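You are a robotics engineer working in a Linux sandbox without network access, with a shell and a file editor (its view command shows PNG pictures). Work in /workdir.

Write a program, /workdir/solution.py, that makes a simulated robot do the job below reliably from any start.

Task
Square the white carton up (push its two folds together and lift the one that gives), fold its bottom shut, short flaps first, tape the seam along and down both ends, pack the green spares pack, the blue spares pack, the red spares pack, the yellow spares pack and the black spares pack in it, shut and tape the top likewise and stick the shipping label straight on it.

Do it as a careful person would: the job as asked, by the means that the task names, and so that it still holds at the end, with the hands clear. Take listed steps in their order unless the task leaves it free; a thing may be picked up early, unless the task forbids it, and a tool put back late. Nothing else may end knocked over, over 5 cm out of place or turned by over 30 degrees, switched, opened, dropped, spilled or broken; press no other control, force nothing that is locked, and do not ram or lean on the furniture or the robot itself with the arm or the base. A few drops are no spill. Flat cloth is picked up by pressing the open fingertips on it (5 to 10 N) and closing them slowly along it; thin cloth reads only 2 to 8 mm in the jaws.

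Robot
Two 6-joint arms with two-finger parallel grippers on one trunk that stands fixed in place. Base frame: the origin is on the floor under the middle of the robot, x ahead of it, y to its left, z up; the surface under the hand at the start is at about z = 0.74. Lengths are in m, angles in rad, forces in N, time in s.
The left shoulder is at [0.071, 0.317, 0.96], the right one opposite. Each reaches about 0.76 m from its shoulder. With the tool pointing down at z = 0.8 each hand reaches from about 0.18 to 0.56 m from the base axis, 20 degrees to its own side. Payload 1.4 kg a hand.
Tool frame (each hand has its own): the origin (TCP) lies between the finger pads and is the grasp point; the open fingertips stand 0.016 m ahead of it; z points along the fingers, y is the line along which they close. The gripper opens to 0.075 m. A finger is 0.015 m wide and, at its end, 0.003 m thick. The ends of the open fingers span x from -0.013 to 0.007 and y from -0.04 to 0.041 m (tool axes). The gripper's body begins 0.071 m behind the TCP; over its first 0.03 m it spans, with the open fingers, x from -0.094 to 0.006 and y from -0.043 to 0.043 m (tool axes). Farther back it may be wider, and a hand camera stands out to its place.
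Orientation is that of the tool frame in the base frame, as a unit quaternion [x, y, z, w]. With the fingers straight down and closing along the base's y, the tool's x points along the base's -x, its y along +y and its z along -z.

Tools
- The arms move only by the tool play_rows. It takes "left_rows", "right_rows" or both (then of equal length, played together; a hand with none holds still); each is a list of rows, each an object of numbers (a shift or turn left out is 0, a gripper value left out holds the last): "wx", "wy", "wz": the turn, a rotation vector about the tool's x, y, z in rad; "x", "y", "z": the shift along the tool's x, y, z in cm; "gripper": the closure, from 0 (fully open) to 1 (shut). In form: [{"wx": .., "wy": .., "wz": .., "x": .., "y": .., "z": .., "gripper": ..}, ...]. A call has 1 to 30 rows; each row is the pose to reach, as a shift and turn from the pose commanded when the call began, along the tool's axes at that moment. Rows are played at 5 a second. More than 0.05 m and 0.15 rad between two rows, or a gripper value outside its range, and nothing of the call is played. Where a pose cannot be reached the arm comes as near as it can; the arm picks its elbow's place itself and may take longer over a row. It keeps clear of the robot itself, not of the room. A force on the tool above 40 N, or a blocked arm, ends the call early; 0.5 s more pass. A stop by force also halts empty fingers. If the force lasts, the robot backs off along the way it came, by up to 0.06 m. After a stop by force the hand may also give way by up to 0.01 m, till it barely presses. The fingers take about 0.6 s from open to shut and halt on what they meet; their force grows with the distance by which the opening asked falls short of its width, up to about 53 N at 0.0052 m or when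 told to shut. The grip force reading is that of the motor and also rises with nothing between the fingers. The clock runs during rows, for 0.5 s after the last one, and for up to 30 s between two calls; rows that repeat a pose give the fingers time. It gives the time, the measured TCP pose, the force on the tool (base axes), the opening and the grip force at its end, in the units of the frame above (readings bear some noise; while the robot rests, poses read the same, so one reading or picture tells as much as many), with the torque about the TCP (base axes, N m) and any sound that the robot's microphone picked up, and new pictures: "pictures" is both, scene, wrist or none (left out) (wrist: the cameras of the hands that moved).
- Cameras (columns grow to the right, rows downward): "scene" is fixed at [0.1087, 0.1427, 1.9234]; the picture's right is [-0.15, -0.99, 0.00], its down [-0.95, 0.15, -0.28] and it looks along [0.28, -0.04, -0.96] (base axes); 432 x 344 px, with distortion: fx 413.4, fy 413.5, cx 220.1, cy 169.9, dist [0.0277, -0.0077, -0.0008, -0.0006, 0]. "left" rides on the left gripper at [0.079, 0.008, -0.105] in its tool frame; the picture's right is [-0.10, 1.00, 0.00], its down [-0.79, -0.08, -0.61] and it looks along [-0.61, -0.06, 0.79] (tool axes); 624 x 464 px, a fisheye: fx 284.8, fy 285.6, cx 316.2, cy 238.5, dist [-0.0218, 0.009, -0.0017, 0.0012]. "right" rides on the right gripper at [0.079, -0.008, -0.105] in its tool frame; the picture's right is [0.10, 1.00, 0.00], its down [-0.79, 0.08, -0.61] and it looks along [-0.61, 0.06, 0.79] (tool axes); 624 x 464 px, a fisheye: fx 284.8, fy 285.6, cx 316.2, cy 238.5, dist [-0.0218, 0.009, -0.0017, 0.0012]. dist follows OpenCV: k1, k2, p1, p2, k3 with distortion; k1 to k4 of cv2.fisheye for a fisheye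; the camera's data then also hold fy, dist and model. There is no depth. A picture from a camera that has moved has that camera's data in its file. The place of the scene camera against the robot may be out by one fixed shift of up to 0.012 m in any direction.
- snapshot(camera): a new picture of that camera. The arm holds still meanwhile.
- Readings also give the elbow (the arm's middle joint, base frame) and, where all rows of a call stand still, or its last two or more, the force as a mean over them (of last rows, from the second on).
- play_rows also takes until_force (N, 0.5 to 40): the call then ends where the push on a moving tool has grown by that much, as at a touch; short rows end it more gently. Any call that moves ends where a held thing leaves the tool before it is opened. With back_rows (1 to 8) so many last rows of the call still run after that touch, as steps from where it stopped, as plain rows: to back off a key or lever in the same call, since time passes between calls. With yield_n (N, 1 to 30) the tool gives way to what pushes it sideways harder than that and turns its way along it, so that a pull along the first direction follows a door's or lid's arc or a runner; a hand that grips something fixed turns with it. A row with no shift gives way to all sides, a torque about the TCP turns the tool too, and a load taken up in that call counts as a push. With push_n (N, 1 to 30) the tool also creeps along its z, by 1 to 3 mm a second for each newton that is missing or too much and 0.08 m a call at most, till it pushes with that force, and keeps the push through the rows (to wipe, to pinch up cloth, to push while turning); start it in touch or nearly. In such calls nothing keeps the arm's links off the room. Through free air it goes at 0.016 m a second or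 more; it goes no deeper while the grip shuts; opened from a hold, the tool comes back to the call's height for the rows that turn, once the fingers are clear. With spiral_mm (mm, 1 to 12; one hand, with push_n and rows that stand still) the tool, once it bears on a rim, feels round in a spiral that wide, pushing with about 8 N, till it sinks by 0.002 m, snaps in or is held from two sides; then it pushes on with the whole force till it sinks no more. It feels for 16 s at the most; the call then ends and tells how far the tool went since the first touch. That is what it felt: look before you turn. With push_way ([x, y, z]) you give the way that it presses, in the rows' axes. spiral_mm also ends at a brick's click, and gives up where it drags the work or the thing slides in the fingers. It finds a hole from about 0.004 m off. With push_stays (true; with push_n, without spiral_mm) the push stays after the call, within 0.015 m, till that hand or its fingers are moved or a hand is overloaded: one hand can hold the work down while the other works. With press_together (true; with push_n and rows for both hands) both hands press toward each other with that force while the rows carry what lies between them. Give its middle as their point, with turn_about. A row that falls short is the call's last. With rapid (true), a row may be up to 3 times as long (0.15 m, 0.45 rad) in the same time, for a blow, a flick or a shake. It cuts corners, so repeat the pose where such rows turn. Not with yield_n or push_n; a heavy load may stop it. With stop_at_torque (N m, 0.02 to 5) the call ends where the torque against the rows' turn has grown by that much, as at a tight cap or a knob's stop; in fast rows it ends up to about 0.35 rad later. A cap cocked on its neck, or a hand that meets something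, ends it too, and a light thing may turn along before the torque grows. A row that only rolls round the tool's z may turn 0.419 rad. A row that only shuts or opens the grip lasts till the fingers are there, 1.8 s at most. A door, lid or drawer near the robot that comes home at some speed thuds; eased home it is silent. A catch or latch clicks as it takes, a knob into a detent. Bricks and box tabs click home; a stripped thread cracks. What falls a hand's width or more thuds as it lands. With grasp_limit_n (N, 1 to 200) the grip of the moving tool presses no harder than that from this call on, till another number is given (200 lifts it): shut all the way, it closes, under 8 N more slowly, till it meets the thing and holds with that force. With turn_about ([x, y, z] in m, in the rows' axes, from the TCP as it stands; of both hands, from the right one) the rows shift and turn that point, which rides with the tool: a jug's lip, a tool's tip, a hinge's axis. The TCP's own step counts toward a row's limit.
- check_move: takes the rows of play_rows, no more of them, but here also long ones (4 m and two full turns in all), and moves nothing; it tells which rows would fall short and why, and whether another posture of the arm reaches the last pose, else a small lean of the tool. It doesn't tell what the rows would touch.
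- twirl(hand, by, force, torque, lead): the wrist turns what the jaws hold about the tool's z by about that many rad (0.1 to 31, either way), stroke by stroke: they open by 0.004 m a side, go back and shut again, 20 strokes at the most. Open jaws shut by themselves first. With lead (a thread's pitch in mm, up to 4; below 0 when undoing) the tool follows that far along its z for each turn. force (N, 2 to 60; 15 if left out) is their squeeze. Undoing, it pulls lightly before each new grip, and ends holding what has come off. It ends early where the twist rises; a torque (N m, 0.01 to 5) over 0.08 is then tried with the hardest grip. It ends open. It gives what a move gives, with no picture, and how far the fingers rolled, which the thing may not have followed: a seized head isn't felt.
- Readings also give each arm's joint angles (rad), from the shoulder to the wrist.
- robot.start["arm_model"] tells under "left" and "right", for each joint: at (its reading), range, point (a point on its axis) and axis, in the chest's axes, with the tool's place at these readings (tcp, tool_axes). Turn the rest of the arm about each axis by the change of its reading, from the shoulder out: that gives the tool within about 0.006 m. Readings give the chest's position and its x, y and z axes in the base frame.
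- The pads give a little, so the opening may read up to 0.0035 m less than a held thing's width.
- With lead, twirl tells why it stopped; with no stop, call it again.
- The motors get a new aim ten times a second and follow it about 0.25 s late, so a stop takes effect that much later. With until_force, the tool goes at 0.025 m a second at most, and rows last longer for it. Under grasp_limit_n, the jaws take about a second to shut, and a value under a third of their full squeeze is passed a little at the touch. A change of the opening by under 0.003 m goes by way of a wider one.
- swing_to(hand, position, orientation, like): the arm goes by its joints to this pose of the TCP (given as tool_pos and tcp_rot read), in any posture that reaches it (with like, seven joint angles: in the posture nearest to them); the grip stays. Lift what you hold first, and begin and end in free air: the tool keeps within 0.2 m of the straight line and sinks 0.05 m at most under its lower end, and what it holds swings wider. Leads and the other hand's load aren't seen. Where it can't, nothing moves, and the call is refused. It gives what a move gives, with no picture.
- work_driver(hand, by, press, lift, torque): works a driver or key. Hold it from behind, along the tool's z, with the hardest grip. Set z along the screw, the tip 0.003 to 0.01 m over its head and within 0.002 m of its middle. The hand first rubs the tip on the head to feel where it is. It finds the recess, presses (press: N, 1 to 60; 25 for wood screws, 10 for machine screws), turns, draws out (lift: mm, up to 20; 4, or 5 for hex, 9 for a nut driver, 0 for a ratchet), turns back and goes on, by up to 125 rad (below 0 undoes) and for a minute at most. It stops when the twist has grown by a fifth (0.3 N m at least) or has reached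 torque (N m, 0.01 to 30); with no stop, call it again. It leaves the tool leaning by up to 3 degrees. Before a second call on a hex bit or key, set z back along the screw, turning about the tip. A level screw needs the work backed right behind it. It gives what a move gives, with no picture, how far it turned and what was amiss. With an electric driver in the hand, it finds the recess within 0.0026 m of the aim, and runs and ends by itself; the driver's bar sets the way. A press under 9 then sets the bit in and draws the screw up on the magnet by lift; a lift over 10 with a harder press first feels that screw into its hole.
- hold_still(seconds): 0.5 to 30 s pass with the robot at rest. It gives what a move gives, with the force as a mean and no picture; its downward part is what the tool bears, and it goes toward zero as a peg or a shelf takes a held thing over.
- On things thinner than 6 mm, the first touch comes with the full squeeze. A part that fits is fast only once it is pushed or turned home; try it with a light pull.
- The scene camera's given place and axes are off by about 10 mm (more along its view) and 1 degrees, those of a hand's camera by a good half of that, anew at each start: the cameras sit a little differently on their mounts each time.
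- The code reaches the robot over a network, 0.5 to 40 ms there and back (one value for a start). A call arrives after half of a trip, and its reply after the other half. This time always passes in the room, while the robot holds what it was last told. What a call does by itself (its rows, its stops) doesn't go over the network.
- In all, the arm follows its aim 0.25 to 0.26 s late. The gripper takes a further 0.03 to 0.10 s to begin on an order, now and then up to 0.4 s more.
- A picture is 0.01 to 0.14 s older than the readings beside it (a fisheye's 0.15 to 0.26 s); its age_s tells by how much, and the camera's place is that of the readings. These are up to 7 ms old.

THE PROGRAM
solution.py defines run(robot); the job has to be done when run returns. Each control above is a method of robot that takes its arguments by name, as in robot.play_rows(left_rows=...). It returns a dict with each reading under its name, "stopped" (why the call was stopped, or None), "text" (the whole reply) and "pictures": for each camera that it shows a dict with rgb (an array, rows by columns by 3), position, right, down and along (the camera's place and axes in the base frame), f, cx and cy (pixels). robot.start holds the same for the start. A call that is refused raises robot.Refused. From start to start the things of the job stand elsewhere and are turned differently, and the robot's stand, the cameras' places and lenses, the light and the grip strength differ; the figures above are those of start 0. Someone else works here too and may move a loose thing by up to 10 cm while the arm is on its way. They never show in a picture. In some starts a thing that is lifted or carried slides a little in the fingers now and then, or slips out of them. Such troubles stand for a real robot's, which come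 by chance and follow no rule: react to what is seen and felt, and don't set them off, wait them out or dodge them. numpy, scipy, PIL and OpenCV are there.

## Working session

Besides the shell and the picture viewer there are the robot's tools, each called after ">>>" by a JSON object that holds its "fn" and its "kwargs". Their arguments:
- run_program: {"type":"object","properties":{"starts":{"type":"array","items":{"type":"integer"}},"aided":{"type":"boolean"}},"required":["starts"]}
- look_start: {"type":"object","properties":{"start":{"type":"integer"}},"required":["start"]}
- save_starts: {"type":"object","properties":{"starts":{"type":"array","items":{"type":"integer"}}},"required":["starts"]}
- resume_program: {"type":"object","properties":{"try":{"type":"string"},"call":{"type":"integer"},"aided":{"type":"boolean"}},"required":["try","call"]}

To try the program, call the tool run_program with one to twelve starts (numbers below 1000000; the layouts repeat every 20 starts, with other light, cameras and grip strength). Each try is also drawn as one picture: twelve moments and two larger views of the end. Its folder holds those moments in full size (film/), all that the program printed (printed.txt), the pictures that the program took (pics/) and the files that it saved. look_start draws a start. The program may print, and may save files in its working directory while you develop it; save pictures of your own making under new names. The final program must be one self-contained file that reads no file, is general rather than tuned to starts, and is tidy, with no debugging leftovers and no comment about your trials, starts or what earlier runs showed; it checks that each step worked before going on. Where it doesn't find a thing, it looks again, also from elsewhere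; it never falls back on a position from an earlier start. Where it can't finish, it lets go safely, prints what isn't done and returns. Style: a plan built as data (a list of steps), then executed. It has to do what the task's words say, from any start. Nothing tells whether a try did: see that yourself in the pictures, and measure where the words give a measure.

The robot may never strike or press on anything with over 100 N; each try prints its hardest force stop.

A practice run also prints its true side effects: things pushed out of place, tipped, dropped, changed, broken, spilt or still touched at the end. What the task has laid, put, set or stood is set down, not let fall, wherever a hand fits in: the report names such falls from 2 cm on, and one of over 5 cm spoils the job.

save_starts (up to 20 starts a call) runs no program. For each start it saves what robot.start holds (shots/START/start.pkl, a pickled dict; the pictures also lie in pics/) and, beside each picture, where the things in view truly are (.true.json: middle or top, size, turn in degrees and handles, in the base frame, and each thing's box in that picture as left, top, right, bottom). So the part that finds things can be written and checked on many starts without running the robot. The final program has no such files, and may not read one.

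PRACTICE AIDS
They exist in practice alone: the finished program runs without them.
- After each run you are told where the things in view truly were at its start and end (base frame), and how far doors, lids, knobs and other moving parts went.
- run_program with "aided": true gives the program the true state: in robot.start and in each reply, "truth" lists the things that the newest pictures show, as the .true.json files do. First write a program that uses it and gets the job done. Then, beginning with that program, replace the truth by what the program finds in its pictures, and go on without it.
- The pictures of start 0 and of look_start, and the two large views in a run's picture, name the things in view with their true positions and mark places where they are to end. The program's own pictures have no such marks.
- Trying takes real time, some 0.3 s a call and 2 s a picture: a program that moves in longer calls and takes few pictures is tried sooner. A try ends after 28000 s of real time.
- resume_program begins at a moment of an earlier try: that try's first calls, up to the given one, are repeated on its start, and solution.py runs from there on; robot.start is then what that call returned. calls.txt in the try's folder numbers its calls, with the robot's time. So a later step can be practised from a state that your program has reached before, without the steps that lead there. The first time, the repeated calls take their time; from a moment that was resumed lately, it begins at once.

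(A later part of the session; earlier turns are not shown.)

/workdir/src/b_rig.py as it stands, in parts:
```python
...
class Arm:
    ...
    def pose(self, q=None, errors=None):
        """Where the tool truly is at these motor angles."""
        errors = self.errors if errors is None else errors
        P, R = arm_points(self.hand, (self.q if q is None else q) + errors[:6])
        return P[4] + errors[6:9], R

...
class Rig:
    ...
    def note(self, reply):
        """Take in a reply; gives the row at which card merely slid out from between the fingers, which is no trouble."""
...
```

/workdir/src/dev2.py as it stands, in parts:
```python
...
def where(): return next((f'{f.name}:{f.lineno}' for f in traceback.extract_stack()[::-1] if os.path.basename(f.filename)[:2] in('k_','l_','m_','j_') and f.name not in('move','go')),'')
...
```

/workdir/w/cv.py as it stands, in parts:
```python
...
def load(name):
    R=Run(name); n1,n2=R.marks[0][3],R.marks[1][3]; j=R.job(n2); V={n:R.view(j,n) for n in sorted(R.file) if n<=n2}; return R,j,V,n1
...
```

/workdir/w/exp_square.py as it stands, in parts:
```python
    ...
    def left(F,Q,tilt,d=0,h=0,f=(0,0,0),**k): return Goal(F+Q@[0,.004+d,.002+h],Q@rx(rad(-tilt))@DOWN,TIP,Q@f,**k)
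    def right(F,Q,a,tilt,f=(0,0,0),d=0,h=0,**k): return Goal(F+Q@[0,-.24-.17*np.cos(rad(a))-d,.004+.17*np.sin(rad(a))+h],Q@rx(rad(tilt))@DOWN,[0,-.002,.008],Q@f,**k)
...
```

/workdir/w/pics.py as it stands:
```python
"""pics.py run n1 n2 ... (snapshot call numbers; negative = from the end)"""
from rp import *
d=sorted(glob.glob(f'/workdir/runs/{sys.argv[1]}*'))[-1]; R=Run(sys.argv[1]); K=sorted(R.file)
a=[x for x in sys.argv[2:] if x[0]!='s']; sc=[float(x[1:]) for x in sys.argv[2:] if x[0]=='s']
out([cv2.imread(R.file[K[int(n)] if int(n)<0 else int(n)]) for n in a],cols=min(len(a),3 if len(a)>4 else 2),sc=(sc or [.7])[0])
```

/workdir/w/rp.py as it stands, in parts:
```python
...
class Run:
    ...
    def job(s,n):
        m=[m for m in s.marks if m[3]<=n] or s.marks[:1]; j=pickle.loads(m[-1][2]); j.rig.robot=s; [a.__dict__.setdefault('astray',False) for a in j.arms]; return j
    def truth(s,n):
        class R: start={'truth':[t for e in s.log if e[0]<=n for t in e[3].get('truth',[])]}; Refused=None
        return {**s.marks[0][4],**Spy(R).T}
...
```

```bash
cd /workdir; cat src/f_plan.py
```

```text
from b_rig import *
from e_world import *
from scipy.sparse.csgraph import dijkstra

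LEVER = np.array([0.45, 0.45, 0.35, 0.25, 0.2, 0.12])
ROOMY, TIGHT = 0.025, -0.008
EASING = 0.05, 0.035, 0.022, 0.012, 0.005
FINGERS, PALM_END = slice(12, 32), 44


class Planner:
    """Finds poses and ways that are within reach and clear of the robot and of the things on the table."""

    def __init__(self, rig, things):
        self.rig, self.things = rig, things
        self.dice = np.random.default_rng(0)

    def outline(self, arm, q, strain=0.0, width=None, burden=None):
        """Balls that outline an arm, its hand and its load, and last the palm where the robot itself reckons it to be."""
        tool = np.r_[hand_balls(arm.width if width is None else width), arm.burden if burden is None else burden]
        limbs, palm = arm_balls(arm.hand, q + strain)
        return np.r_[limbs, Frame(*arm.pose(q)).balls(tool), palm]

    def posed(self, arm, goal=None, **shape):
        goal = goal or arm.goal
        q = arm.motors(goal)[0]
        return self.outline(arm, q, arm.strain(q, goal), **shape)

    def gauge(self, arm, touch=(), things=None, partner=None, **shape):
        """A function that gives the arm's least gap at given motor angles; fingers and load may touch the named things."""
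        things = self.things if things is None else things
        hard = np.array(TRUNK + [box for name, thing in things.items() if name not in touch for box in thing.boxes()])
        soft = np.array([box for name in touch if name in things for box in things[name].boxes()])
        if partner is None:
            partner = self.posed(self.rig.other(arm))

        def gap(q, strain=0.0):
            whole = self.outline(arm, q, strain, **shape)
            balls = whole[:-len(PALM)]
            body = np.delete(balls[:PALM_END], FINGERS, 0)[2:]
            above = balls[:, 2] - balls[:, 3] - TABLE
            least = min(box_gaps(balls[2:], hard).min(), above.min() + (ROOMY if touch else 0), above[FINGERS.stop:PALM_END].min(),
                        ball_gaps(balls[FINGERS.start:], balls[:7]).min() + 0.01)
            if len(soft):
                least = min(least, box_gaps(body, soft).min())
            return min(least, ball_gaps(whole, partner).min()) if len(partner) else least
        return gap

    def rate(self, arm, goals, gap, beat=-1.0):
        """The least room, in metres, that these goals leave to joint limits and obstacles."""
        least, angles = ROOMY, []
        for goal in goals:
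            q, margin = arm.motors(goal)
            least = min(least, 0.15 * margin)
            if least <= beat:
                return least
            angles.append(q)
        for q, goal in zip(angles, goals):
            least = min(least, gap(q, arm.strain(q, goal) if goal.push.any() else 0.0))
            if least <= beat:
                break
        return least

    def best(self, arm, options, goals_for, beat=-1.0, enough=ROOMY, **scene):
        """The room left by the option whose goals leave the most, and that option; earlier ones are preferred."""
        gap, choice = self.gauge(arm, **scene), None
        for option in options:
            room = self.rate(arm, goals_for(*option), gap, beat + 0.001)
            if room > beat + 0.001:
                beat, choice = room, option
                if room >= enough - 0.001:
                    break
        return beat, choice

    def choose(self, arm, what, options, goals_for, **scene):
        room, choice = self.best(arm, options, goals_for, TIGHT, **scene)
        if choice is None:
            raise Trouble(f"the {arm.hand} hand has no room to {what}")
        return choice

    def over_table(self, arm, q):
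        """How far a carried thing is inside the part of the table on which it would stay if it fell."""
        if not arm.load:
            return ROOMY
        spot = self.things["table"].frame.local(Frame(*arm.pose(q))(arm.load[1]))
        return np.min(TABLE_SIZE / 2 - np.abs(spot[:2] - TABLE_SIZE / 2)) - 0.06

    def route(self, arm, goal, **scene):
        """Goals that take the arm by its joints to a goal, round whatever is in the way and gently into a tight place."""
        clear = self.gauge(arm, width=max(arm.width, opening(goal.grip)) if goal.grip is not None else None, **scene)
        gap = lambda q: np.array([clear(q), self.over_table(arm, q)])
        ends = np.array([arm.motors(arm.goal)[0], arm.motors(goal)[0]])
        slack = np.array([gap(q) for q in ends])

        def free(q):
            wanted = slack + 10 * (room - 0.007) * np.linalg.norm((ends - q) * LEVER, axis=1, keepdims=True)
            return np.all(gap(q) > np.minimum(room, wanted.min(0)) - [0.004, 0.004 + 3 * (ROOMY - room)])

        def passable(a, b):
            steps = np.linspace(a, b, 3 + int(np.linalg.norm((b - a) * LEVER) / 0.02))[1:-1]
            return all(map(free, steps[self.dice.permutation(len(steps))]))

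        nodes, verdicts = list(ends), {}
        for count, room in ((0, ROOMY), (40, ROOMY), (80, ROOMY), (80, 0.018), (120, 0.012), (160, 0.008)):
            verdicts = {leg: True for leg in verdicts if verdicts[leg]}
            for scatter in self.dice.choice([0, 0.03, 0.03], count):
                end = (arm.goal, goal)[self.dice.integers(2)]
                shift = UP * self.dice.uniform(0, 0.2) - end.R[:, 2] * self.dice.uniform(0, 3 * scatter) + self.dice.normal(0, scatter, 3)
                q = arm.motors(end.but(shift))[0]
                q = q + self.dice.integers(2) * (self.dice.random(6) * (ends[self.dice.integers(2)] - q) + self.dice.normal(0, count / 300, 6))
                q = np.clip(q, Q_LOW + 0.08, Q_HIGH - 0.08)
                if free(q) and np.allclose(arm.motors(Goal(*arm.pose(q)))[0], q):
                    nodes.append(q)
            cost = np.linalg.norm((np.array(nodes)[:, None] - nodes) * LEVER, axis=2) + 0.02
            while True:
                for (i, j), verdict in verdicts.items():
                    cost[i, j] = cost[j, i] = cost[i, j] * verdict
                before = dijkstra(cost, indices=1, return_predecessors=True)[1]
                if before[0] < 0:
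                    break
                path = [0]
                while path[-1] != 1:
                    leg = tuple(sorted((path[-1], before[path[-1]])))
                    if leg not in verdicts:
                        verdicts[leg] = passable(nodes[leg[0]], nodes[leg[1]])
                    if not verdicts[leg]:
                        break
                    path.append(before[path[-1]])
                else:
                    last = nodes[path[-2]] - ends[1]
                    length = np.linalg.norm(last * LEVER)
                    easing = [ends[1] + last * rest / length for rest in EASING if rest < length and slack[1, 0] < 0.018]
                    return [Goal(*arm.pose(q)) for q in [nodes[k] for k in path[1:-1]] + easing] + [goal]
        raise Trouble(f"the {arm.hand} hand finds no clear way to {goal.spot.round(3)}")

    def go(self, goals, rest=0, speed=0.22, **scene):
        """Take the arms to their goals through free air: together if that is clear, else one after the other."""
        pace = dict(speed=speed, spin=0.72, by_joints=True, rest=rest)
        if len(goals) == 2:
            ways = {arm: self.route(arm, goal, partner=(), **scene) for arm, goal in goals.items()}
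            legs = max(map(len, ways.values()))
            tracks = []
            for arm, way in ways.items():
                angles = [arm.motors(goal)[0] for goal in [arm.goal] + way + way[-1:] * (legs - len(way))]
                tracks.append([self.outline(arm, q) for a, b in zip(angles, angles[1:]) for q in np.linspace(a, b, 16)])
            gaps = [ball_gaps(*pair).min() for pair in zip(*tracks)]
            if min(gaps) > min(ROOMY, gaps[0], gaps[-1]) - 0.002:
                return self.rig.move(ways, **pace)
            if ball_gaps(tracks[0][-1], tracks[1][0]).min() < ball_gaps(tracks[0][0], tracks[1][-1]).min():
                goals = dict(reversed(goals.items()))
        for arm, goal in goals.items():
            self.rig.move({arm: self.route(arm, goal, **scene)}, **pace)

    def viewpoint(self, arm, target, distance, slope, swing, roll=0):
        """The goal that has the hand's camera look at a target, which shows a little above the fingers."""
        x, y = (target - arm_base(arm.hand))[:2]
        sight = rz(np.arctan2(y, x) - arm.side * rad(swing)) @ ry(rad(slope)) @ axes(X, -Y) @ rz(arm.side * rad(roll))
        return Goal(target - sight[:, 2] * distance, sight @ rx(-0.25) @ arm.eye[1].T, arm.eye[0])

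    def varied_views(self, arm, target, count):
        """Clear viewpoints that differ as much as may be in the joints, in an order that is short to travel."""
        gap = self.gauge(arm)
        goals = [self.viewpoint(arm, target, *option) for option in product((0.34, 0.42), (42, 55, 70), (-30, 0, 30, 60), (-80, -40, 0, 40, 80))]
        goals = [goal for goal in goals if self.rate(arm, [goal], gap, 0.02) > 0.02]
        angles = np.array([arm.motors(goal)[0] for goal in [arm.goal] + goals]) * [1, 1, 1, 1, 1.3, 0.8]
        apart = np.linalg.norm(angles[:, None] - angles, axis=2)
        chosen, tour = [0], [0]
        while len(chosen) <= count:
            chosen.append(np.argmax(apart[chosen].min(0)))
        while len(tour) < len(set(chosen)):
            tour.append(min(set(chosen) - set(tour), key=apart[tour[-1]].__getitem__))
        return [goals[k - 1] for k in tour[1:]]


def at_rest(arm, out=0.0):
    return Goal([0.27, (0.33 + out) * arm.side, 0.99], rz(-arm.side * 0.8) @ DOWN)
```

```bash
cd /workdir; grep -v "^ " runs/094_start61/trace.txt | sed -n '/^#4[6-9] /,/^#55 /p;/^== 3/,/^#215 /p' | cut -c1-200; cat w/tw.py
```

```text
#46 t=61 calibrate:24 R e[-2  0 -3] F[ 0 -3 -1] w74.9 m0.30  
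#49 t=63 calibrate:24 R e[-2 -3 -1] F[0 2 0] w74.9 m0.63  
#52 t=69 calibrate:24 R e[0 0 0] F[-1  1 -2] w74.9 m0.30  
TROUBLE the move was stopped: the arm would meet the robot's body
#54 t=74 rest:36 L e[-2 -1  0] F[3 0 1] w74.9 m0.17 R e[ 0 -2  4] F[ 0 -1 -1] w74.9 m0.17  
#56 t=80 calibrate:14 L e[-2 -1 -2] F[ 0 -1  2] w74.9 m0.52 R e[-3  0  3] F[0 0 1] w74.9 m0.22  
#61 t=86 rest:36 R e[0 1 3] F[0 0 0] w74.9 m0.17  
#62 t=88 calibrate:24 L e[ 3 -1 -1] F[-4 -1  0] w74.9 m0.21  
#65 t=90 calibrate:24 L e[-1  2  1] F[2 2 1] w74.9 m0.44  
#68 t=93 calibrate:24 L e[ 1 -1 -1] F[-3  1 -1] w74.9 m0.28  
#71 t=98 calibrate:24 L e[-2  0  0] F[ 0 -4  0] w74.9 m0.27  
#74 t=101 calibrate:24 L e[-4  4  0] F[-1 -2  0] w74.9 m0.71  
#77 t=103 calibrate:24 L e[-1  5 -3] F[-1 -2  1] w74.9 m0.15  
#80 t=106 calibrate:24 L e[ 1  0 -1] F[0 0 0] w74.9 m0.30  
#83 t=112 rest:36 L e[2 2 1] F[-2  0 -2] w74.9 m0.17  
#84 t=115 calibrate:24 R e[-5 -2  0] F[ 2 -1  1] w74.9 m0.23  
#87 t=118 calibrate:24 R e[-1  2  5] F[0 0 1] w74.9 m0.52  
#90 t=121 calibrate:24 R e[-4  2  5] F[ 3 -2 -2] w74.9 m0.41  
#93 t=124 calibrate:24 R e[-2 -1  3] F[ 1 -2  1] w74.9 m0.19  
#97 t=131 calibrate:24 R e[-4 -1  0] F[ 0 -3 -1] w74.9 m0.30  
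#100 t=134 calibrate:24 R e[-5 -2  2] F[0 2 0] w74.9 m0.63  
#103 t=141 calibrate:24 R e[-3  1 -2] F[2 1 0] w74.9 m0.14  
== 0 find the carton  bbf=0 btf=0 bw=178 fbf=0 ftf=0 lbf=0 ltf=0 lw=2
#106 t=144 rest:36 L e[-2  0  1] F[2 0 2] w74.9 m0.21  
#107 t=150 survey:37 R e[-5  0  4] F[-1 -2  0] w74.9 m0.20  
#110 t=153 survey:37 R e[-1  0  4] F[2 0 0] w74.9 m0.33  
#113 t=157 rest:36 R e[ 2 -2  3] F[-2 -1 -2] w74.9 m0.18  
#114 t=160 survey:37 L e[-1  1 -4] F[-1  0  2] w74.9 m0.21  
#117 t=164 survey:37 L e[ 1  1 -1] F[ 0 -2  1] w74.9 m0.18  
#120 t=172 rest:36 L e[ 3  2 -1] F[-2  0 -2] w74.9 m0.21  
#121 t=174 survey:52 R e[-3  1  3] F[-2  1  1] w74.9 m0.39  
== 1 find the other things  lab(-4 +1 +0.0) gun(-1 -1 -0.3)gre(+1 +1 -0.0)blu(+0 +5 +0.2)red(+0 +3 -0.3)yel(+0 +0 +1.6)bla(-0 -3 -4.2) bbf=0 btf=0 bw=178 fbf=0 ftf=0 lbf=0 ltf=0 lw=2 rtf=-0
#124 t=188 rest:36 L e[0 0 1] F[-1  0  1] w74.9 m0.21  
#125 t=191 take:62 R e[ 2 -1  2] F[ 3 -1 -1] w47.1 m0.78  
#128 t=194 take:64 R e[2 1 2] F[0 0 2] w47.1 m0.80  
#129 t=195 take:65 R e[2 1 1] F[ 2 -1  2] w21.7 m0.80  
#130 t=196 take:69 R e[6 1 2] F[-1  0 -5] w21.7 m0.83  
#131 t=198 put:81 R e[7 1 4] F[-3  0 -4] w21.7 m0.72  
#132 t=199 put:82 R e[3 3 5] F[ 0 -1 -2] w21.7 m0.82  
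#133 t=200 put:84 R e[3 3 3] F[1 0 2] w46.7 m0.82  
#134 t=202 put:85 R e[6 3 3] F[ 0  1 -2] w46.7 m0.59  
== 2 lay the tape gun ready  lab(-4 +1 +0.0)gre(+1 +1 -0.0)blu(+0 +5 +0.2)red(+0 +3 -0.3)yel(+0 +0 +1.6)bla(-0 -3 -4.2) gun(-6 +5 -1.0) btf=0 bw=178 lbf=0 ltf=0 lw=2 rtf=-0 rw=2
#135 t=206 rest:36 R e[2 1 3] F[2 0 2] w46.7 m0.19  
#136 t=209 take:62 L e[-2  2  0] F[-4  0  0] w63.8 m0.67  
#139 t=212 take:64 L e[-2 -1  0] F[0 1 1] w63.8 m0.90  
#140 t=213 take:65 L e[ 0 -1 -1] F[-2  0  3] w39.9 m0.90  
#141 t=214 take:69 L e[ 2 -1 -3] F[ 1  0 -5] w39.9 m0.79  
#142 t=216 put:81 L e[3 0 0] F[-7  0 -3] w39.9 m0.24  
#143 t=218 put:82 L e[-1  1  0] F[-1  0 -1] w39.9 m0.29  
#144 t=218 put:84 L e[1 0 1] F[-8  0  1] w63.8 m0.29  
#145 t=220 put:85 L e[3 1 1] F[ 0  0 -1] w63.8 m0.15  
#146 t=222 take:62 L e[-2  0 -2] F[6 2 0] w74.9 m0.38  
#149 t=225 take:64 L e[-1 -1  1] F[-1  0  2] w74.9 m0.58  
#150 t=226 take:65 L e[ 0  0 -1] F[-5  0  2] w51.7 m0.58  
#151 t=227 take:69 L e[ 0 -1 -2] F[ 0  1 -4] w51.7 m0.49  
#152 t=230 put:81 L e[ 1 -1  1] F[-7 -2  0] w51.7 m0.20  
#153 t=231 put:82 L e[-1  0  0] F[0 0 0] w51.7 m0.26  
#154 t=232 put:84 L e[-1  0 -2] F[3 0 1] w74.5 m0.26  
#155 t=233 put:85 L e[4 1 2] F[-6 -2  0] w74.5 m0.10  
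#156 t=237 take:62 L e[-1 -3 -1] F[ 3 -2 -1] w59.7 m0.42  
#159 t=240 take:64 L e[-2 -1  2] F[-1  0  2] w59.7 m0.60  
#160 t=241 take:65 L e[ 0 -1  1] F[ 0 -1  4] w34.6 m0.60  
#161 t=242 take:69 L e[ 1 -2  1] F[ 0  0 -2] w34.6 m0.54  
#162 t=245 put:81 L e[-2  0  0] F[ 5  2 -1] w34.6 m0.66  
#163 t=246 put:82 L e[-2  0  2] F[-1  0  4] w34.6 m0.75  
#164 t=247 put:84 L e[-1  2  0] F[-3 -2  1] w60.4 m0.75  
#165 t=248 put:85 L e[ 3  1 -2] F[ 0  1 -2] w60.4 m0.54  
== 3 move the packs out of the way  lab(-4 +1 +0.0)blu(+0 +5 +0.2)red(+0 +3 -0.3) gun(-6 +5 -1.0)yel(+2 +2 +0.0)gre(+2 +2 +0.0)bla(+4 +2 -1.0) bbf=0 btf=0 bw=178 ltf=0 rbf=-0 rtf=-0 rw=2
== 3 move the packs out of the way  lab(-4 +1 +0.0)blu(+0 +5 +0.2)red(+0 +3 -0.3) gun(-6 +5 -1.0)yel(+2 +2 +0.0)gre(+2 +2 +0.0)bla(+4 +2 -1.0) bbf=0 btf=0 bw=178 ltf=0 rbf=-0 rtf=-0 rw=2
#167 t=253 find_tube:9 L e[ 0  0 -3] F[ 2  1 -2] w60.4 m0.34 R e[-3  1  2] F[0 1 1] w46.7 m0.33  
#167 t=253 find_tube:9 L e[ 0  0 -3] F[ 2  1 -2] w60.4 m0.34 R e[-3  1  2] F[0 1 1] w46.7 m0.33  
#171 t=260 pry_open:40 L e[ 0 -1  3] F[-2  0  2] w0.0 m0.82 R e[1 1 3] F[ 2  1 -1] w0.0 m0.66  
#171 t=260 pry_open:40 L e[ 0 -1  3] F[-2  0  2] w0.0 m0.82 R e[1 1 3] F[ 2  1 -1] w0.0 m0.66  
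#175 t=263 back_up:17 L e[-1  2  0] F[ 0  0 12] w0.0 m0.80 R e[2 1 3] F[ 0 -1  1] w0.0 m0.60  
#175 t=263 back_up:17 L e[-1  2  0] F[ 0  0 12] w0.0 m0.80 R e[2 1 3] F[ 0 -1  1] w0.0 m0.60  
#176 t=264 back_up:21 L e[-3  1  1] F[ 3  0 -1] w0.0 m0.80  
#176 t=264 back_up:21 L e[-3  1  1] F[ 3  0 -1] w0.0 m0.80  
#177 t=265 squeeze:28 L e[1 2 1] F[-3 10  0] w0.0 m0.81 R e[ 5 -5  5] F[ -2 -11   1] w0.0 m0.62  
#177 t=265 squeeze:28 L e[1 2 1] F[-3 10  0] w0.0 m0.81 R e[ 5 -5  5] F[ -2 -11   1] w0.0 m0.62  
#178 t=266 squeeze:28 L e[ 4 -2  2] F[-3 32 -1] w0.0 m0.81 R e[9 1 5] F[  0 -30  -1] w0.0 m0.63  
#178 t=266 squeeze:28 L e[ 4 -2  2] F[-3 32 -1] w0.0 m0.81 R e[9 1 5] F[  0 -30  -1] w0.0 m0.63  
#179 t=271 squeeze:28 L e[  4 -13   4] F[-3  0  2] w0.0 m0.84 R e[10 15  4] F[-3 -1 -1] w0.0 m0.57  
#179 t=271 squeeze:28 L e[  4 -13   4] F[-3  0  2] w0.0 m0.84 R e[10 15  4] F[-3 -1 -1] w0.0 m0.57  
#180 t=273 squeeze:28 L e[  4 -10   5] F[0 0 2] w0.0 m0.84 R e[ 9 13  3] F[-3 -1 -1] w0.0 m0.53  
#180 t=273 squeeze:28 L e[  4 -10   5] F[0 0 2] w0.0 m0.84 R e[ 9 13  3] F[-3 -1 -1] w0.0 m0.53  
#182 t=284 squeeze:28 L e[ 1 -1  0] F[ 0 -1 -2] w0.0 m0.81 R e[1 1 3] F[ 0 -1  2] w0.0 m0.65  
#182 t=284 squeeze:28 L e[ 1 -1  0] F[ 0 -1 -2] w0.0 m0.81 R e[1 1 3] F[ 0 -1  2] w0.0 m0.65  
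#183 t=286 pry_open:49 L e[ 2  0 -1] F[ 2 -1 -2] w0.0 m0.81 R e[2 0 2] F[ 3  1 -1] w0.0 m0.63  
#183 t=286 pry_open:49 L e[ 2  0 -1] F[ 2 -1 -2] w0.0 m0.81 R e[2 0 2] F[ 3  1 -1] w0.0 m0.63  
#184 t=290 find_tube:9 L e[-3  1  0] F[ 0  0 -2] w0.0 m0.33 R e[-2  0  1] F[0 1 0] w0.0 m0.34  
#184 t=290 find_tube:9 L e[-3  1  0] F[ 0  0 -2] w0.0 m0.33 R e[-2  0  1] F[0 1 0] w0.0 m0.34  
TROUBLE the carton has fallen flat again
TROUBLE the carton has fallen flat again
#189 t=298 rest:36 L e[-2 -1  0] F[-1  0 -2] w0.0 m0.21 R e[1 2 3] F[ 1  0 -2] w0.0 m0.19  
#189 t=298 rest:36 L e[-2 -1  0] F[-1  0 -2] w0.0 m0.21 R e[1 2 3] F[ 1  0 -2] w0.0 m0.19  
#191 t=303 find_tube:9 L e[-4 -1 -1] F[1 2 0] w0.0 m0.28 R e[-3  1  2] F[1 1 2] w0.0 m0.30  
#191 t=303 find_tube:9 L e[-4 -1 -1] F[1 2 0] w0.0 m0.28 R e[-3  1  2] F[1 1 2] w0.0 m0.30  
#195 t=319 find_tube:9 L e[0 0 0] F[-4 -1 -1] w0.0 m0.17 R e[-5 -1  5] F[ 0  0 -2] w0.0 m0.20  
#195 t=319 find_tube:9 L e[0 0 0] F[-4 -1 -1] w0.0 m0.17 R e[-5 -1  5] F[ 0  0 -2] w0.0 m0.20  
TROUBLE the left hand has no room to back the carton
TROUBLE the left hand has no room to back the carton
#199 t=335 rest:36 L e[ 0 -1  1] F[ 0 -1  0] w0.0 m0.21 R e[-1  2  3] F[-2  0 -2] w0.0 m0.19  
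#199 t=335 rest:36 L e[ 0 -1  1] F[ 0 -1  0] w0.0 m0.21 R e[-1  2  3] F[-2  0 -2] w0.0 m0.19  
#200 t=339 find_tube:9 L e[-3  1 -2] F[ 0 -1  0] w0.0 m0.29 R e[-4  0  1] F[0 0 1] w0.0 m0.18  
#200 t=339 find_tube:9 L e[-3  1 -2] F[ 0 -1  0] w0.0 m0.29 R e[-4  0  1] F[0 0 1] w0.0 m0.18  
#205 t=349 pry_open:40 L e[-1  0  0] F[-1  1  0] w0.0 m0.74 R e[1 1 3] F[ 1 -1 -2] w0.0 m0.68  
#205 t=349 pry_open:40 L e[-1  0  0] F[-1  1  0] w0.0 m0.74 R e[1 1 3] F[ 1 -1 -2] w0.0 m0.68  
#209 t=352 back_up:17 L e[-2  3  0] F[-1  2 14] w0.0 m0.72 R e[2 1 1] F[0 0 3] w0.0 m0.62  
#209 t=352 back_up:17 L e[-2  3  0] F[-1  2 14] w0.0 m0.72 R e[2 1 1] F[0 0 3] w0.0 m0.62  
#210 t=353 back_up:21 L e[-2  1  0] F[ 0  0 -2] w0.0 m0.72  
#210 t=353 back_up:21 L e[-2  1  0] F[ 0  0 -2] w0.0 m0.72  
#211 t=354 squeeze:28 L e[1 3 1] F[ 0 10  2] w0.0 m0.72 R e[ 5 -4  3] F[ -1 -10   0] w0.0 m0.64  
#211 t=354 squeeze:28 L e[1 3 1] F[ 0 10  2] w0.0 m0.72 R e[ 5 -4  3] F[ -1 -10   0] w0.0 m0.64  
#212 t=356 squeeze:28 L e[0 0 0] F[2 5 0] w0.0 m0.73 R e[0 0 0] F[ 0 -4  0] w0.0 m0.65  stopped in row 4 (right hand): the arm was blocked (hand on something outside); the commanded pose is now the me
#212 t=356 squeeze:28 L e[0 0 0] F[2 5 0] w0.0 m0.73 R e[0 0 0] F[ 0 -4  0] w0.0 m0.65  stopped in row 4 (right hand): the arm was blocked (hand on something outside); the commanded pose is now the me
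TROUBLE the move was stopped: stopped in row 4 (right hand): the arm was blocked (hand on something outside); the commanded pose is now the measured one
TROUBLE the move was stopped: stopped in row 4 (right hand): the arm was blocked (hand on something outside); the commanded pose is now the measured one
#215 t=359 let_go:114 L e[ 2 -1  1] F[-1  0  1] w8.0 m0.73 R e[1 0 1] F[ 0 -1 -1] w8.0 m0.65  
#215 t=359 let_go:114 L e[ 2 -1  1] F[-1  0  1] w8.0 m0.73 R e[1 0 1] F[ 0 -1 -1] w8.0 m0.65  
#216 t=361 let_go:115 L e[ 2 -1  0] F[ 1 -1 -2] w8.0 m0.80 R e[2 0 0] F[ 0  0 -2] w8.0 m0.75  
#217 t=363 rest:36 L e[ 6 -4 -3] F[ 0  0 -1] w8.0 m0.21 R e[4 2 0] F[ 0  1 -2] w8.0 m0.19  
#219 t=368 find_tube:9 L e[-2 -1 -1] F[1 2 1] w8.0 m0.28 R e[-2  0  0] F[0 0 1] w8.0 m0.30  
#223 t=384 find_tube:9 L e[ 3  1 -1] F[-2 -2 -1] w8.0 m0.17 R e[-6 -1  1] F[-1 -1 -2] w8.0 m0.19  
#227 t=400 find_tube:9 L e[-3  1  0] F[2 2 1] w8.0 m0.36 R e[-2 -1 -2] F[1 0 2] w8.0 m0.19  
TROUBLE the carton is not to be seen as it should be (flat)
#232 t=419 rest:36 L e[ 0 -2  0] F[-2  1 -2] w8.0 m0.21 R e[-2  2 -1] F[-2 -1 -2] w8.0 m0.19  
#234 t=424 find_tube:9 L e[-3 -1 -1] F[2 1 1] w8.0 m0.28 R e[-2  0  0] F[0 0 1] w8.0 m0.30  
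#238 t=431 pry_open:40 L e[-1 -2  1] F[-1  0  2] w0.0 m0.74 R e[-1  2  1] F[ 1  1 -1] w0.0 m0.71  
#242 t=434 back_up:17 L e[-3  2 -1] F[-1  3 13] w0.0 m0.72 R e[-1  0  0] F[ 0 -1  2] w0.0 m0.66  
#243 t=435 back_up:21 L e[-3  1 -1] F[ 1  1 -1] w0.0 m0.72  
#244 t=436 squeeze:28 L e[ 1  2 -1] F[ 2 10  6] w0.0 m0.73 R e[ 1 -4  0] F[ 4 -9  4] w0.0 m0.66  
#245 t=438 squeeze:28 L e[0 0 0] F[3 5 4] w0.0 m0.74 R e[0 0 0] F[ 1 -3  0] w0.0 m0.67  stopped in row 4 (right hand): the arm was blocked; the commanded pose is now the measured one
TROUBLE the move was stopped: stopped in row 4 (right hand): the arm was blocked; the commanded pose is now the measured one
#248 t=441 let_go:114 L e[ 2 -2  1] F[-1  0  3] w8.0 m0.74 R e[ 1 -3  1] F[ 0 -1 -1] w8.0 m0.67  
#249 t=443 let_go:115 L e[ 1 -1  0] F[-1 -1 -2] w8.0 m0.82 R e[1 0 0] F[ 0  0 -2] w8.0 m0.77  
#250 t=445 rest:36 L e[ 0 -2  1] F[2 0 0] w8.0 m0.21 R e[0 1 1] F[-1 -1 -1] w8.0 m0.19  
#252 t=451 find_tube:9 L e[-2 -2 -1] F[1 0 1] w8.0 m0.26 R e[-2  1  0] F[ 0 -1  0] w8.0 m0.28  
#256 t=465 find_tube:9 L e[ 2  1 -1] F[-3 -1  0] w8.0 m0.22 R e[-2  0  1] F[ 0  0 -2] w8.0 m0.17  
#261 t=486 find_tube:9 L e[0 0 0] F[1 2 2] w8.0 m0.26 R e[ 0  0 -1] F[1 1 1] w8.0 m0.22  
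"""trace with truth of walls: tw.py run from to [names]"""
import sys,pickle,glob,re
d=sorted(glob.glob(f'/workdir/runs/{sys.argv[1]}*'))[-1]
L=pickle.load(open(d+'/log.pkl','rb')); tr={}
for l in open(d+'/trace.txt'):
    m=re.match(r'#(\d+) t=(.*)',l)
    if m: tr[int(m[1])]=re.sub(r'\[ +','[',re.sub(' +',' ',m[2]))[:150]
only=sys.argv[4] if len(sys.argv)>4 else ''
last={}
for n,nm,kw,r in L:
    if int(sys.argv[2])<=n<=int(sys.argv[3]):
        T={t['name'].replace('white carton ',''):t for t in r.get('truth',[])}
        now={''.join(w[0] for w in k.split()):'%.0f'%abs(t['now']) for k,t in sorted(T.items()) if 'now' in t and only in k}
        if 'inside' in T: now['in']='%s %.0f'%(T['inside']['top'],T['inside']['yaw']+90)
        if 'shipping label' in T and only=='lab': t=T['shipping label']; now['lab']='%s %.0f t%.0f'%(t['centre'],t['yaw'],t.get('tilt',0))
        ch={k:v for k,v in now.items() if last.get(k)!=v}; last.update(now)
        if n in tr or ch: print(n,tr.get(n,nm),'|',*[f'{k}={v}' for k,v in ch.items()])
```

```bash
cd /workdir/w; ls ../runs/094_start61/film; cat > q.py <<'E'
from rp import *
R=Run('094_start61')
np.set_printoptions(precision=3,suppress=True)
for n in (174,187,204,208,222,237,241):
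    T=R.truth(n); print(n,[(k,T[k]['centre'],T[k].get('now')) for k in ('left wall','back wall','right wall','white carton')],T['white carton']['yaw'])
j=R.job(170)
for e in R.log:
    if e[0] in (177,178,179,180,182) : j.rig.note(e[3]); print(e[0],j.left.where(TIP),j.right.where(TIP), j.left.pose()[1][:,2], j.right.pose()[1][:,2])
E
python q.py; python pics.py 094_start61 173 174 186 187; grep -h "squeeze:28" ../runs/094_start6[2-6]/trace.txt | awk 'NR%7>=2 && NR%7<=4' | cut -c1-120
```

```text
00_0s.png
01_28s.png
02_47s.png
03_69s.png
04_98s.png
05_118s.png
06_160s.png
07_198s.png
08_252s.png
09_319s.png
10_384s.png
11_488s.png
174 [('left wall', [0.266, 0.083, 0.749], 2.0), ('back wall', [0.267, -0.122, 0.752], 178.0), ('right wall', [0.267, -0.157, 0.745], 2.0), ('white carton', [0.266, 0.048, 0.742], None)] -90.0
187 [('left wall', [0.271, 0.061, 0.749], 2.0), ('back wall', [0.274, -0.144, 0.752], 178.0), ('right wall', [0.274, -0.179, 0.745], 2.0), ('white carton', [0.272, 0.026, 0.742], None)] -89.0
204 [('left wall', [0.271, 0.061, 0.749], 2.0), ('back wall', [0.274, -0.144, 0.752], 178.0), ('right wall', [0.274, -0.179, 0.745], 2.0), ('white carton', [0.272, 0.026, 0.742], None)] -89.0
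208 [('left wall', [0.271, 0.061, 0.749], 2.0), ('back wall', [0.274, -0.144, 0.752], 178.0), ('right wall', [0.274, -0.179, 0.745], 2.0), ('white carton', [0.272, 0.026, 0.742], None)] -89.0
222 [('left wall', [0.272, 0.046, 0.749], 2.0), ('back wall', [0.279, -0.159, 0.752], 178.0), ('right wall', [0.28, -0.194, 0.745], 2.0), ('white carton', [0.273, 0.011, 0.742], None)] -88.0
237 [('left wall', [0.272, 0.046, 0.749], 2.0), ('back wall', [0.279, -0.159, 0.752], 178.0), ('right wall', [0.28, -0.194, 0.745], 2.0), ('white carton', [0.273, 0.011, 0.742], None)] -88.0
241 [('left wall', [0.272, 0.046, 0.749], 2.0), ('back wall', [0.279, -0.159, 0.752], 178.0), ('right wall', [0.28, -0.194, 0.745], 2.0), ('white carton', [0.273, 0.011, 0.742], None)] -88.0
177 [0.261 0.169 0.745] [ 0.272 -0.251  0.748] [-0.281 -0.496 -0.822] [ 0.021 -0.031 -0.999]
178 [0.264 0.165 0.746] [ 0.276 -0.245  0.757] [-0.273 -0.505 -0.819] [ 0.035 -0.012 -0.999]
179 [0.264 0.154 0.754] [ 0.274 -0.142  0.884] [-0.298 -0.61  -0.734] [-0.12   0.345 -0.931]
180 [0.264 0.158 0.756] [ 0.272 -0.103  0.9  ] [-0.316 -0.638 -0.702] [-0.138  0.35  -0.927]
182 [0.261 0.166 0.744] [ 0.268 -0.243  0.769] [-0.274 -0.505 -0.818] [ 0.     0.017 -1.   ]
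#130 t=220 squeeze:28 L e[ 4 -8  2] F[-10  22   2] w0.0 m0.61 R e[-3 12  1] F[ 14 -20   0] w0.0 m0.82  
#131 t=225 squeeze:28 L e[ 5  4 -5] F[-3  3 -1] w0.0 m0.50 R e[ 3 -4  1] F[  1 -10   7] w0.0 m0.52  
#132 t=226 squeeze:28 L e[ 5  5 -5] F[-3  3  0] w0.0 m0.43 R e[ 0 10  9] F[-1 -9  9] w0.0 m0.34  
#129 t=212 squeeze:28 L e[-3 -7  2] F[-3 28  4] w0.0 m0.86 R e[ 4 11  2] F[ -2 -29   0] w0.0 m0.85  
#130 t=217 squeeze:28 L e[0 0 0] F[-2  2  1] w0.0 m0.78 R e[2 5 3] F[ 3 -2  3] w0.0 m0.63  
#131 t=219 squeeze:28 L e[ 0 -3  1] F[-2  0  0] w0.0 m0.73 R e[3 8 1] F[-4 -4 -1] w0.0 m0.58  
#132 t=219 squeeze:28 L e[-5 -7  3] F[ 4 27  1] w0.0 m0.91 R e[ 5 10  3] F[  5 -25   1] w0.0 m0.86  
#133 t=224 squeeze:28 L e[ 0 -2  0] F[-3  2 -1] w0.0 m0.82 R e[1 6 2] F[-1 -3  1] w0.0 m0.57  
#134 t=226 squeeze:28 L e[ 1 -3  1] F[0 1 0] w0.0 m0.76 R e[3 6 0] F[-5 -3 -2] w0.0 m0.54  
#120 t=195 squeeze:28 L e[-4 -7  1] F[ 6 30  0] w0.0 m0.79 R e[10  9  2] F[ -7 -31  -2] w0.0 m0.86  
#121 t=200 squeeze:28 L e[ 0 -2 -1] F[-2  2  0] w0.0 m0.71 R e[4 5 1] F[ 0 -4  2] w0.0 m0.82  
#122 t=202 squeeze:28 L e[ 0 -3  1] F[-3  1  0] w0.0 m0.66 R e[6 8 1] F[-3 -3  0] w0.0 m0.79  
#119 t=206 squeeze:28 L e[-5 -8  2] F[-6 24 -1] w0.0 m0.70 R e[ 1 15  2] F[  8 -24  -1] w0.0 m0.77  
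#120 t=212 squeeze:28 L e[-2  2 -3] F[-3  4  1] w0.0 m0.72 R e[3 0 3] F[-4 -8  5] w0.0 m0.46  
#121 t=213 squeeze:28 L e[-3  2 -5] F[-4  2 -1] w0.0 m0.74 R e[1 8 8] F[-2 -6  8] w0.0 m0.33  
```

View /workdir/w/a.png

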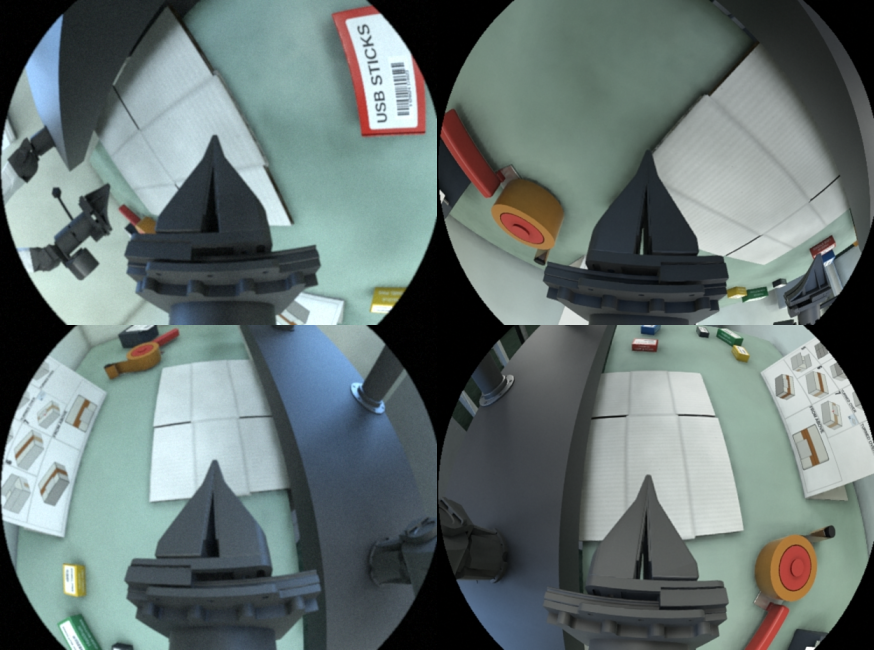

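```bash
cd /workdir; ls -d runs/*_start{1,21,41} ; for d in $(ls -d runs/*_start{21,41} | tail -3); do echo $d; grep -h "squeeze:2\|TROUBLE" $d/trace.txt | head -5| cut -c1-120; done; echo; for d in runs/09[0-4]*; do grep -h -m2 "squeeze:2" $d/trace.txt | sed 's/#.*squeeze:2. //; s/w0.0 m....//g' | tr '\n' '|' | cut -c1-150; done; cd w; python - <<'E'
import pickle,numpy as np
L=pickle.load(open('layouts.pkl','rb'))
print(type(L), type(L[0]))
try:
    for i in range(20): print(i,L[i]['white carton']['centre'][:2],L[i]['white carton']['yaw']+90,end='; ')
except Exception as e: print(e)
E
```

```text
runs/002_start1
runs/054_start21
runs/090_start41
runs/054_start21
runs/090_start41
#126 t=181 squeeze:28 L e[4 1 0] F[-3 10  1] w0.0 m0.80 R e[ 0 -4  1] F[ -2 -10   1] w0.0 m0.63  
#127 t=183 squeeze:28 L e[ 6 -4  0] F[ 2 28  1] w0.0 m0.80 R e[5 1 0] F[ -1 -28   0] w0.0 m0.64  
#128 t=188 squeeze:28 L e[  5 -13   6] F[-3  0  2] w0.0 m0.84 R e[ 6 14  1] F[ 1 -1 -2] w0.0 m0.61  
#129 t=190 squeeze:28 L e[  4 -10   5] F[-3 -1  2] w0.0 m0.83 R e[ 6 11  1] F[-3 -1  0] w0.0 m0.58  
#131 t=201 squeeze:28 L e[ 3 -2 -1] F[2 0 0] w0.0 m0.80 R e[-3  0  0] F[ 0 -1  2] w0.0 m0.66  

L e[4 1 0] F[-3 10  1]  R e[ 0 -4  1] F[ -2 -10   1]   |L e[ 6 -4  0] F[ 2 28  1]  R e[5 1 0] F[ -1 -28   0]   |
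L e[ 0 -3  1] F[-1  7 -2]  R e[0 3 2] F[ -2 -10   1]   |L e[ 3 -7  1] F[-8 25 -1]  R e[-4 10  2] F[ 10 -21  -1]   |
L e[-3 -3  2] F[-1  6  0]  R e[2 3 1] F[-1 -8  1]   |L e[-4 -7  3] F[-3 23 -2]  R e[ 4 10  1] F[  2 -25  -1]   |
L e[-2 -2  1] F[ 2  4 -2]  R e[3 6 0] F[ 0 -4  0]   |L e[-4 -7  2] F[-3 24  0]  R e[ 7 12  2] F[  0 -24   0]   |
L e[-2 -1  1] F[ 3  7 -2]  R e[3 1 0] F[-3 -7  2]   |L e[-3 -7  3] F[ 7 24  0]  R e[8 7 2] F[ -7 -27   0]   |
L e[-1 -3  3] F[-2  5 -4]  R e[-3  4  0] F[ 3 -4  1]   |L e[ -3 -10   2] F[-9 25 -1]  R e[-2 12  3] F[  6 -24  -1]   |
L e[-2 -2  1] F[1 7 0]  R e[3 6 2] F[-5 -7  2]   |L e[ -5 -10   2] F[-1 24  0]  R e[ 5 14  3] F[ -2 -26   0]   |
L e[-3 -4  1] F[ 1  7 -2]  R e[3 3 2] F[ 2 -5  0]   |L e[-3 -8  2] F[ 2 29 -1]  R e[ 7 13  4] F[ -2 -30   1]   |
L e[-3  0  0] F[ 3  8 -2]  R e[5 3 1] F[-4 -6  2]   |L e[-8 -5  1] F[ 5 25  0]  R e[14  7  2] F[ -3 -24  -1]   |
L e[-1 -2  1] F[ 0  6 -1]  R e[2 2 0] F[-2 -5 -1]   |L e[ -2 -10   3] F[12 24  1]  R e[7 8 2] F[ -6 -26  -1]   |
L e[3 0 1] F[-6  7  3]  R e[-1  0 -1] F[ 5 -6 -2]   |L e[ 6 -5  2] F[-11  25   2]  R e[-4  6  1] F[ 12 -24   1]   |
L e[ 0 -3  0] F[-4  6  2]  R e[3 4 0] F[-4 -6  1]   |L e[ 3 -8  3] F[-4 24 -2]  R e[ 3 11  0] F[  3 -22  -1]   |
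L e[-2 -3  1] F[-1  5  0]  R e[3 6 3] F[-2 -8  0]   |L e[ -1 -10   2] F[-2 27  1]  R e[ 4 15  7] F[  0 -29  -1]   |
L e[ 0 -2  0] F[1 7 0]  R e[-1  6  1] F[ 0 -6  2]   |L e[ 2 -7  2] F[-12  24   0]  R e[-4 16  1] F[ 10 -25   0]   |
L e[-4 -3  1] F[ 3  7 -2]  R e[1 3 1] F[ 1 -5  0]   |L e[-5 -8  3] F[ 3 29 -1]  R e[ 7 11  2] F[ -3 -28   0]   |
L e[-2 -2  1] F[1 6 0]  R e[3 5 1] F[-3 -7  1]   |L e[-4 -7  3] F[-2 25 -2]  R e[ 7 11  1] F[  0 -27  -1]   |
L e[-1 -2  2] F[0 5 0]  R e[0 6 0] F[ 2 -4  2]   |L e[ 0 -6  3] F[-4 25 -2]  R e[ 2 15  0] F[ 12 -22  -2]   |
L e[1 2 1] F[-3 10  0]  R e[ 5 -5  5] F[ -2 -11   1]   |L e[ 4 -2  2] F[-3 32 -1]  R e[9 1 5] F[  0 -30  -1]   |
L e[-1 -4  2] F[-1  7 -2]  R e[0 3 2] F[-2 -9  2]   |L e[ 4 -8  2] F[-10  22   2]  R e[-3 12  1] F[ 14 -20   0]   |
L e[-3 -2  1] F[ 1  6 -1]  R e[3 2 0] F[-2 -8  0]   |L e[-3 -7  2] F[-3 28  4]  R e[ 4 11  2] F[ -2 -29   0]   |
L e[-3 -3  1] F[2 7 0]  R e[2 3 0] F[ 0 -5  0]   |L e[-5 -7  3] F[ 4 27  1]  R e[ 5 10  3] F[  5 -25   1]   |
L e[-3 -1  0] F[ 3  7 -2]  R e[5 3 0] F[-2 -7  2]   |L e[-4 -7  1] F[ 6 30  0]  R e[10  9  2] F[ -7 -31  -2]   |
L e[-2 -3  0] F[0 8 0]  R e[0 5 1] F[ 0 -7  2]   |L e[-5 -8  2] F[-6 24 -1]  R e[ 1 15  2] F[  8 -24  -1]   |
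L e[-1 -3  2] F[-1  5  1]  R e[0 4 1] F[ 3 -4  2]   |L e[-4 -9  4] F[ 1 27  0]  R e[ 3 12  0] F[ -3 -28   0]   |
<class 'dict'> <class 'dict'>
'white carton'grep: runs/054_start21/trace.txt: No such file or directory
grep: runs/091_start0/trace.txt: No such file or directory
```

```bash
cd /workdir/w; python tw.py 090_start41 125 160 wall | cut -c1-170; python tw.py 094_start61 176 187 wall | cut -c1-20,100-170; grep -n "shelf\|0.325" -r ../src | head
```

```text
125 180 back_up:21 L e[-4 1 0] F[4 -1 -3] w0.0 m0.80  | bw=178 lw=2 rw=2 in=[0.221, 0.048, 0.828] 0
126 181 squeeze:28 L e[4 1 0] F[-3 10 1] w0.0 m0.80 R e[0 -4 1] F[-2 -10 1] w0.0 m0.63  | in=[0.221, 0.046, 0.829] 0
127 183 squeeze:28 L e[6 -4 0] F[2 28 1] w0.0 m0.80 R e[5 1 0] F[-1 -28 0] w0.0 m0.64  | bw=175 lw=5 rw=5 in=[0.222, 0.046, 0.828] 0
128 188 squeeze:28 L e[5 -13 6] F[-3 0 2] w0.0 m0.84 R e[6 14 1] F[1 -1 -2] w0.0 m0.61  | bw=178 lw=2 rw=2 in=[0.226, 0.025, 0.828] 1
129 190 squeeze:28 L e[4 -10 5] F[-3 -1 2] w0.0 m0.83 R e[6 11 1] F[-3 -1 0] w0.0 m0.58  |
131 201 squeeze:28 L e[3 -2 -1] F[2 0 0] w0.0 m0.80 R e[-3 0 0] F[0 -1 2] w0.0 m0.66  |
132 202 pry_open:49 L e[3 0 0] F[2 0 -2] w0.0 m0.80 R e[-1 -1 0] F[2 1 -2] w0.0 m0.64  |
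133 208 find_tube:9 L e[-1 -1 0] F[2 1 -1] w0.0 m0.32 R e[-2 1 -1] F[0 -1 -2] w0.0 m0.32  |
137 214 square_up:62 L e[-3 0 2] F[0 0 2] w0.0 m0.62 R e[-6 7 9] F[-2 1 10] w43.9 m0.79  |
141 217 back_up:17 L e[-4 3 0] F[0 3 13] w0.0 m0.60 R e[-22 17 32] F[4 -12 34] w42.6 m0.79  | in=[0.226, 0.033, 0.828] 0
142 217 back_up:21 L e[-3 2 1] F[2 2 -2] w0.0 m0.60  | in=[0.227, 0.033, 0.829] 0
143 218 square_up:64 R e[-19 11 21] F[1 -7 20] w19.5 m0.79  | in=[0.227, 0.034, 0.829] 0
144 224 squeeze:28 L e[-4 17 -7] F[0 17 9] w0.0 m0.61 R e[28 -51 -34] F[5 -31 4] w22.9 m0.73  | bw=176 lw=4 rw=4 in=[0.238, 0.062, 0.854] 7
145 231 squeeze:28 L e[1 0 0] F[-4 1 1] w0.0 m0.70 R e[-5 10 10] F[-6 -2 5] w20.3 m0.67  | bw=79 lw=101 rw=101 in=[0.402, 0.038, 0.835] -2
146 232 square_up:69 R e[-3 10 7] F[-4 1 10] w19.8 m0.66  | bw=73 lw=107 rw=107 in=[0.402, 0.037, 0.836] -2
147 233 let_go:103 L e[0 0 -1] F[-3 0 0] w7.8 m0.70  | bw=71 lw=109 rw=109 in=[0.403, 0.031, 0.835] -2
148 235 let_go:106 L e[0 1 -2] F[0 0 -1] w8.1 m0.62  | bw=74 lw=106 rw=106 in=[0.403, 0.033, 0.828] -2
149 236 let_go:103 R e[-1 5 5] F[2 0 4] w27.6 m0.68  | bw=73 lw=107 rw=107
150 239 let_go:106 R e[1 0 -2] F[1 0 -3] w27.8 m0.31  | bw=135 lw=45 rw=45 in=[0.405, 0.071, 0.828] -2
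151 241 rest:31 L e[0 -2 -1] F[2 0 1] w8.1 m0.21 R e[-1 1 1] F[3 1 2] w27.8 m0.17  |
153 247 find_tube:9 L e[-2 -2 -2] F[0 0 1] w8.1 m0.53 R e[-3 1 -2] F[1 0 1] w27.8 m0.28  |
157 250 find_tube:9 L e[-1 -1 0] F[-2 -2 0] w8.1 m0.47 R e[1 0 -1] F[3 -2 -1] w27.8 m0.39  |
176 264 back_up:21 L
177 265 squeeze:28 L, 0.046, 0.829] 0
178 266 squeeze:28 Lw=6 rw=6 in=[0.223, 0.046, 0.829] 0
179 271 squeeze:28 Llw=2 rw=2 in=[0.227, 0.025, 0.828] 1
180 273 squeeze:28 L
182 284 squeeze:28 L
183 286 pry_open:49 
184 290 find_tube:9 
../src/b_body.py:77:TRUNK = [BASE.box([0.325, 0.85, 0.06], [0, 0, 0.83]), BASE.box([0.09, 0.09, 1.5], [-0.05, 0, 0.75]), BASE.box([0.2, 0.28, 0.16], [-0.04, 0, 1.45]),
```

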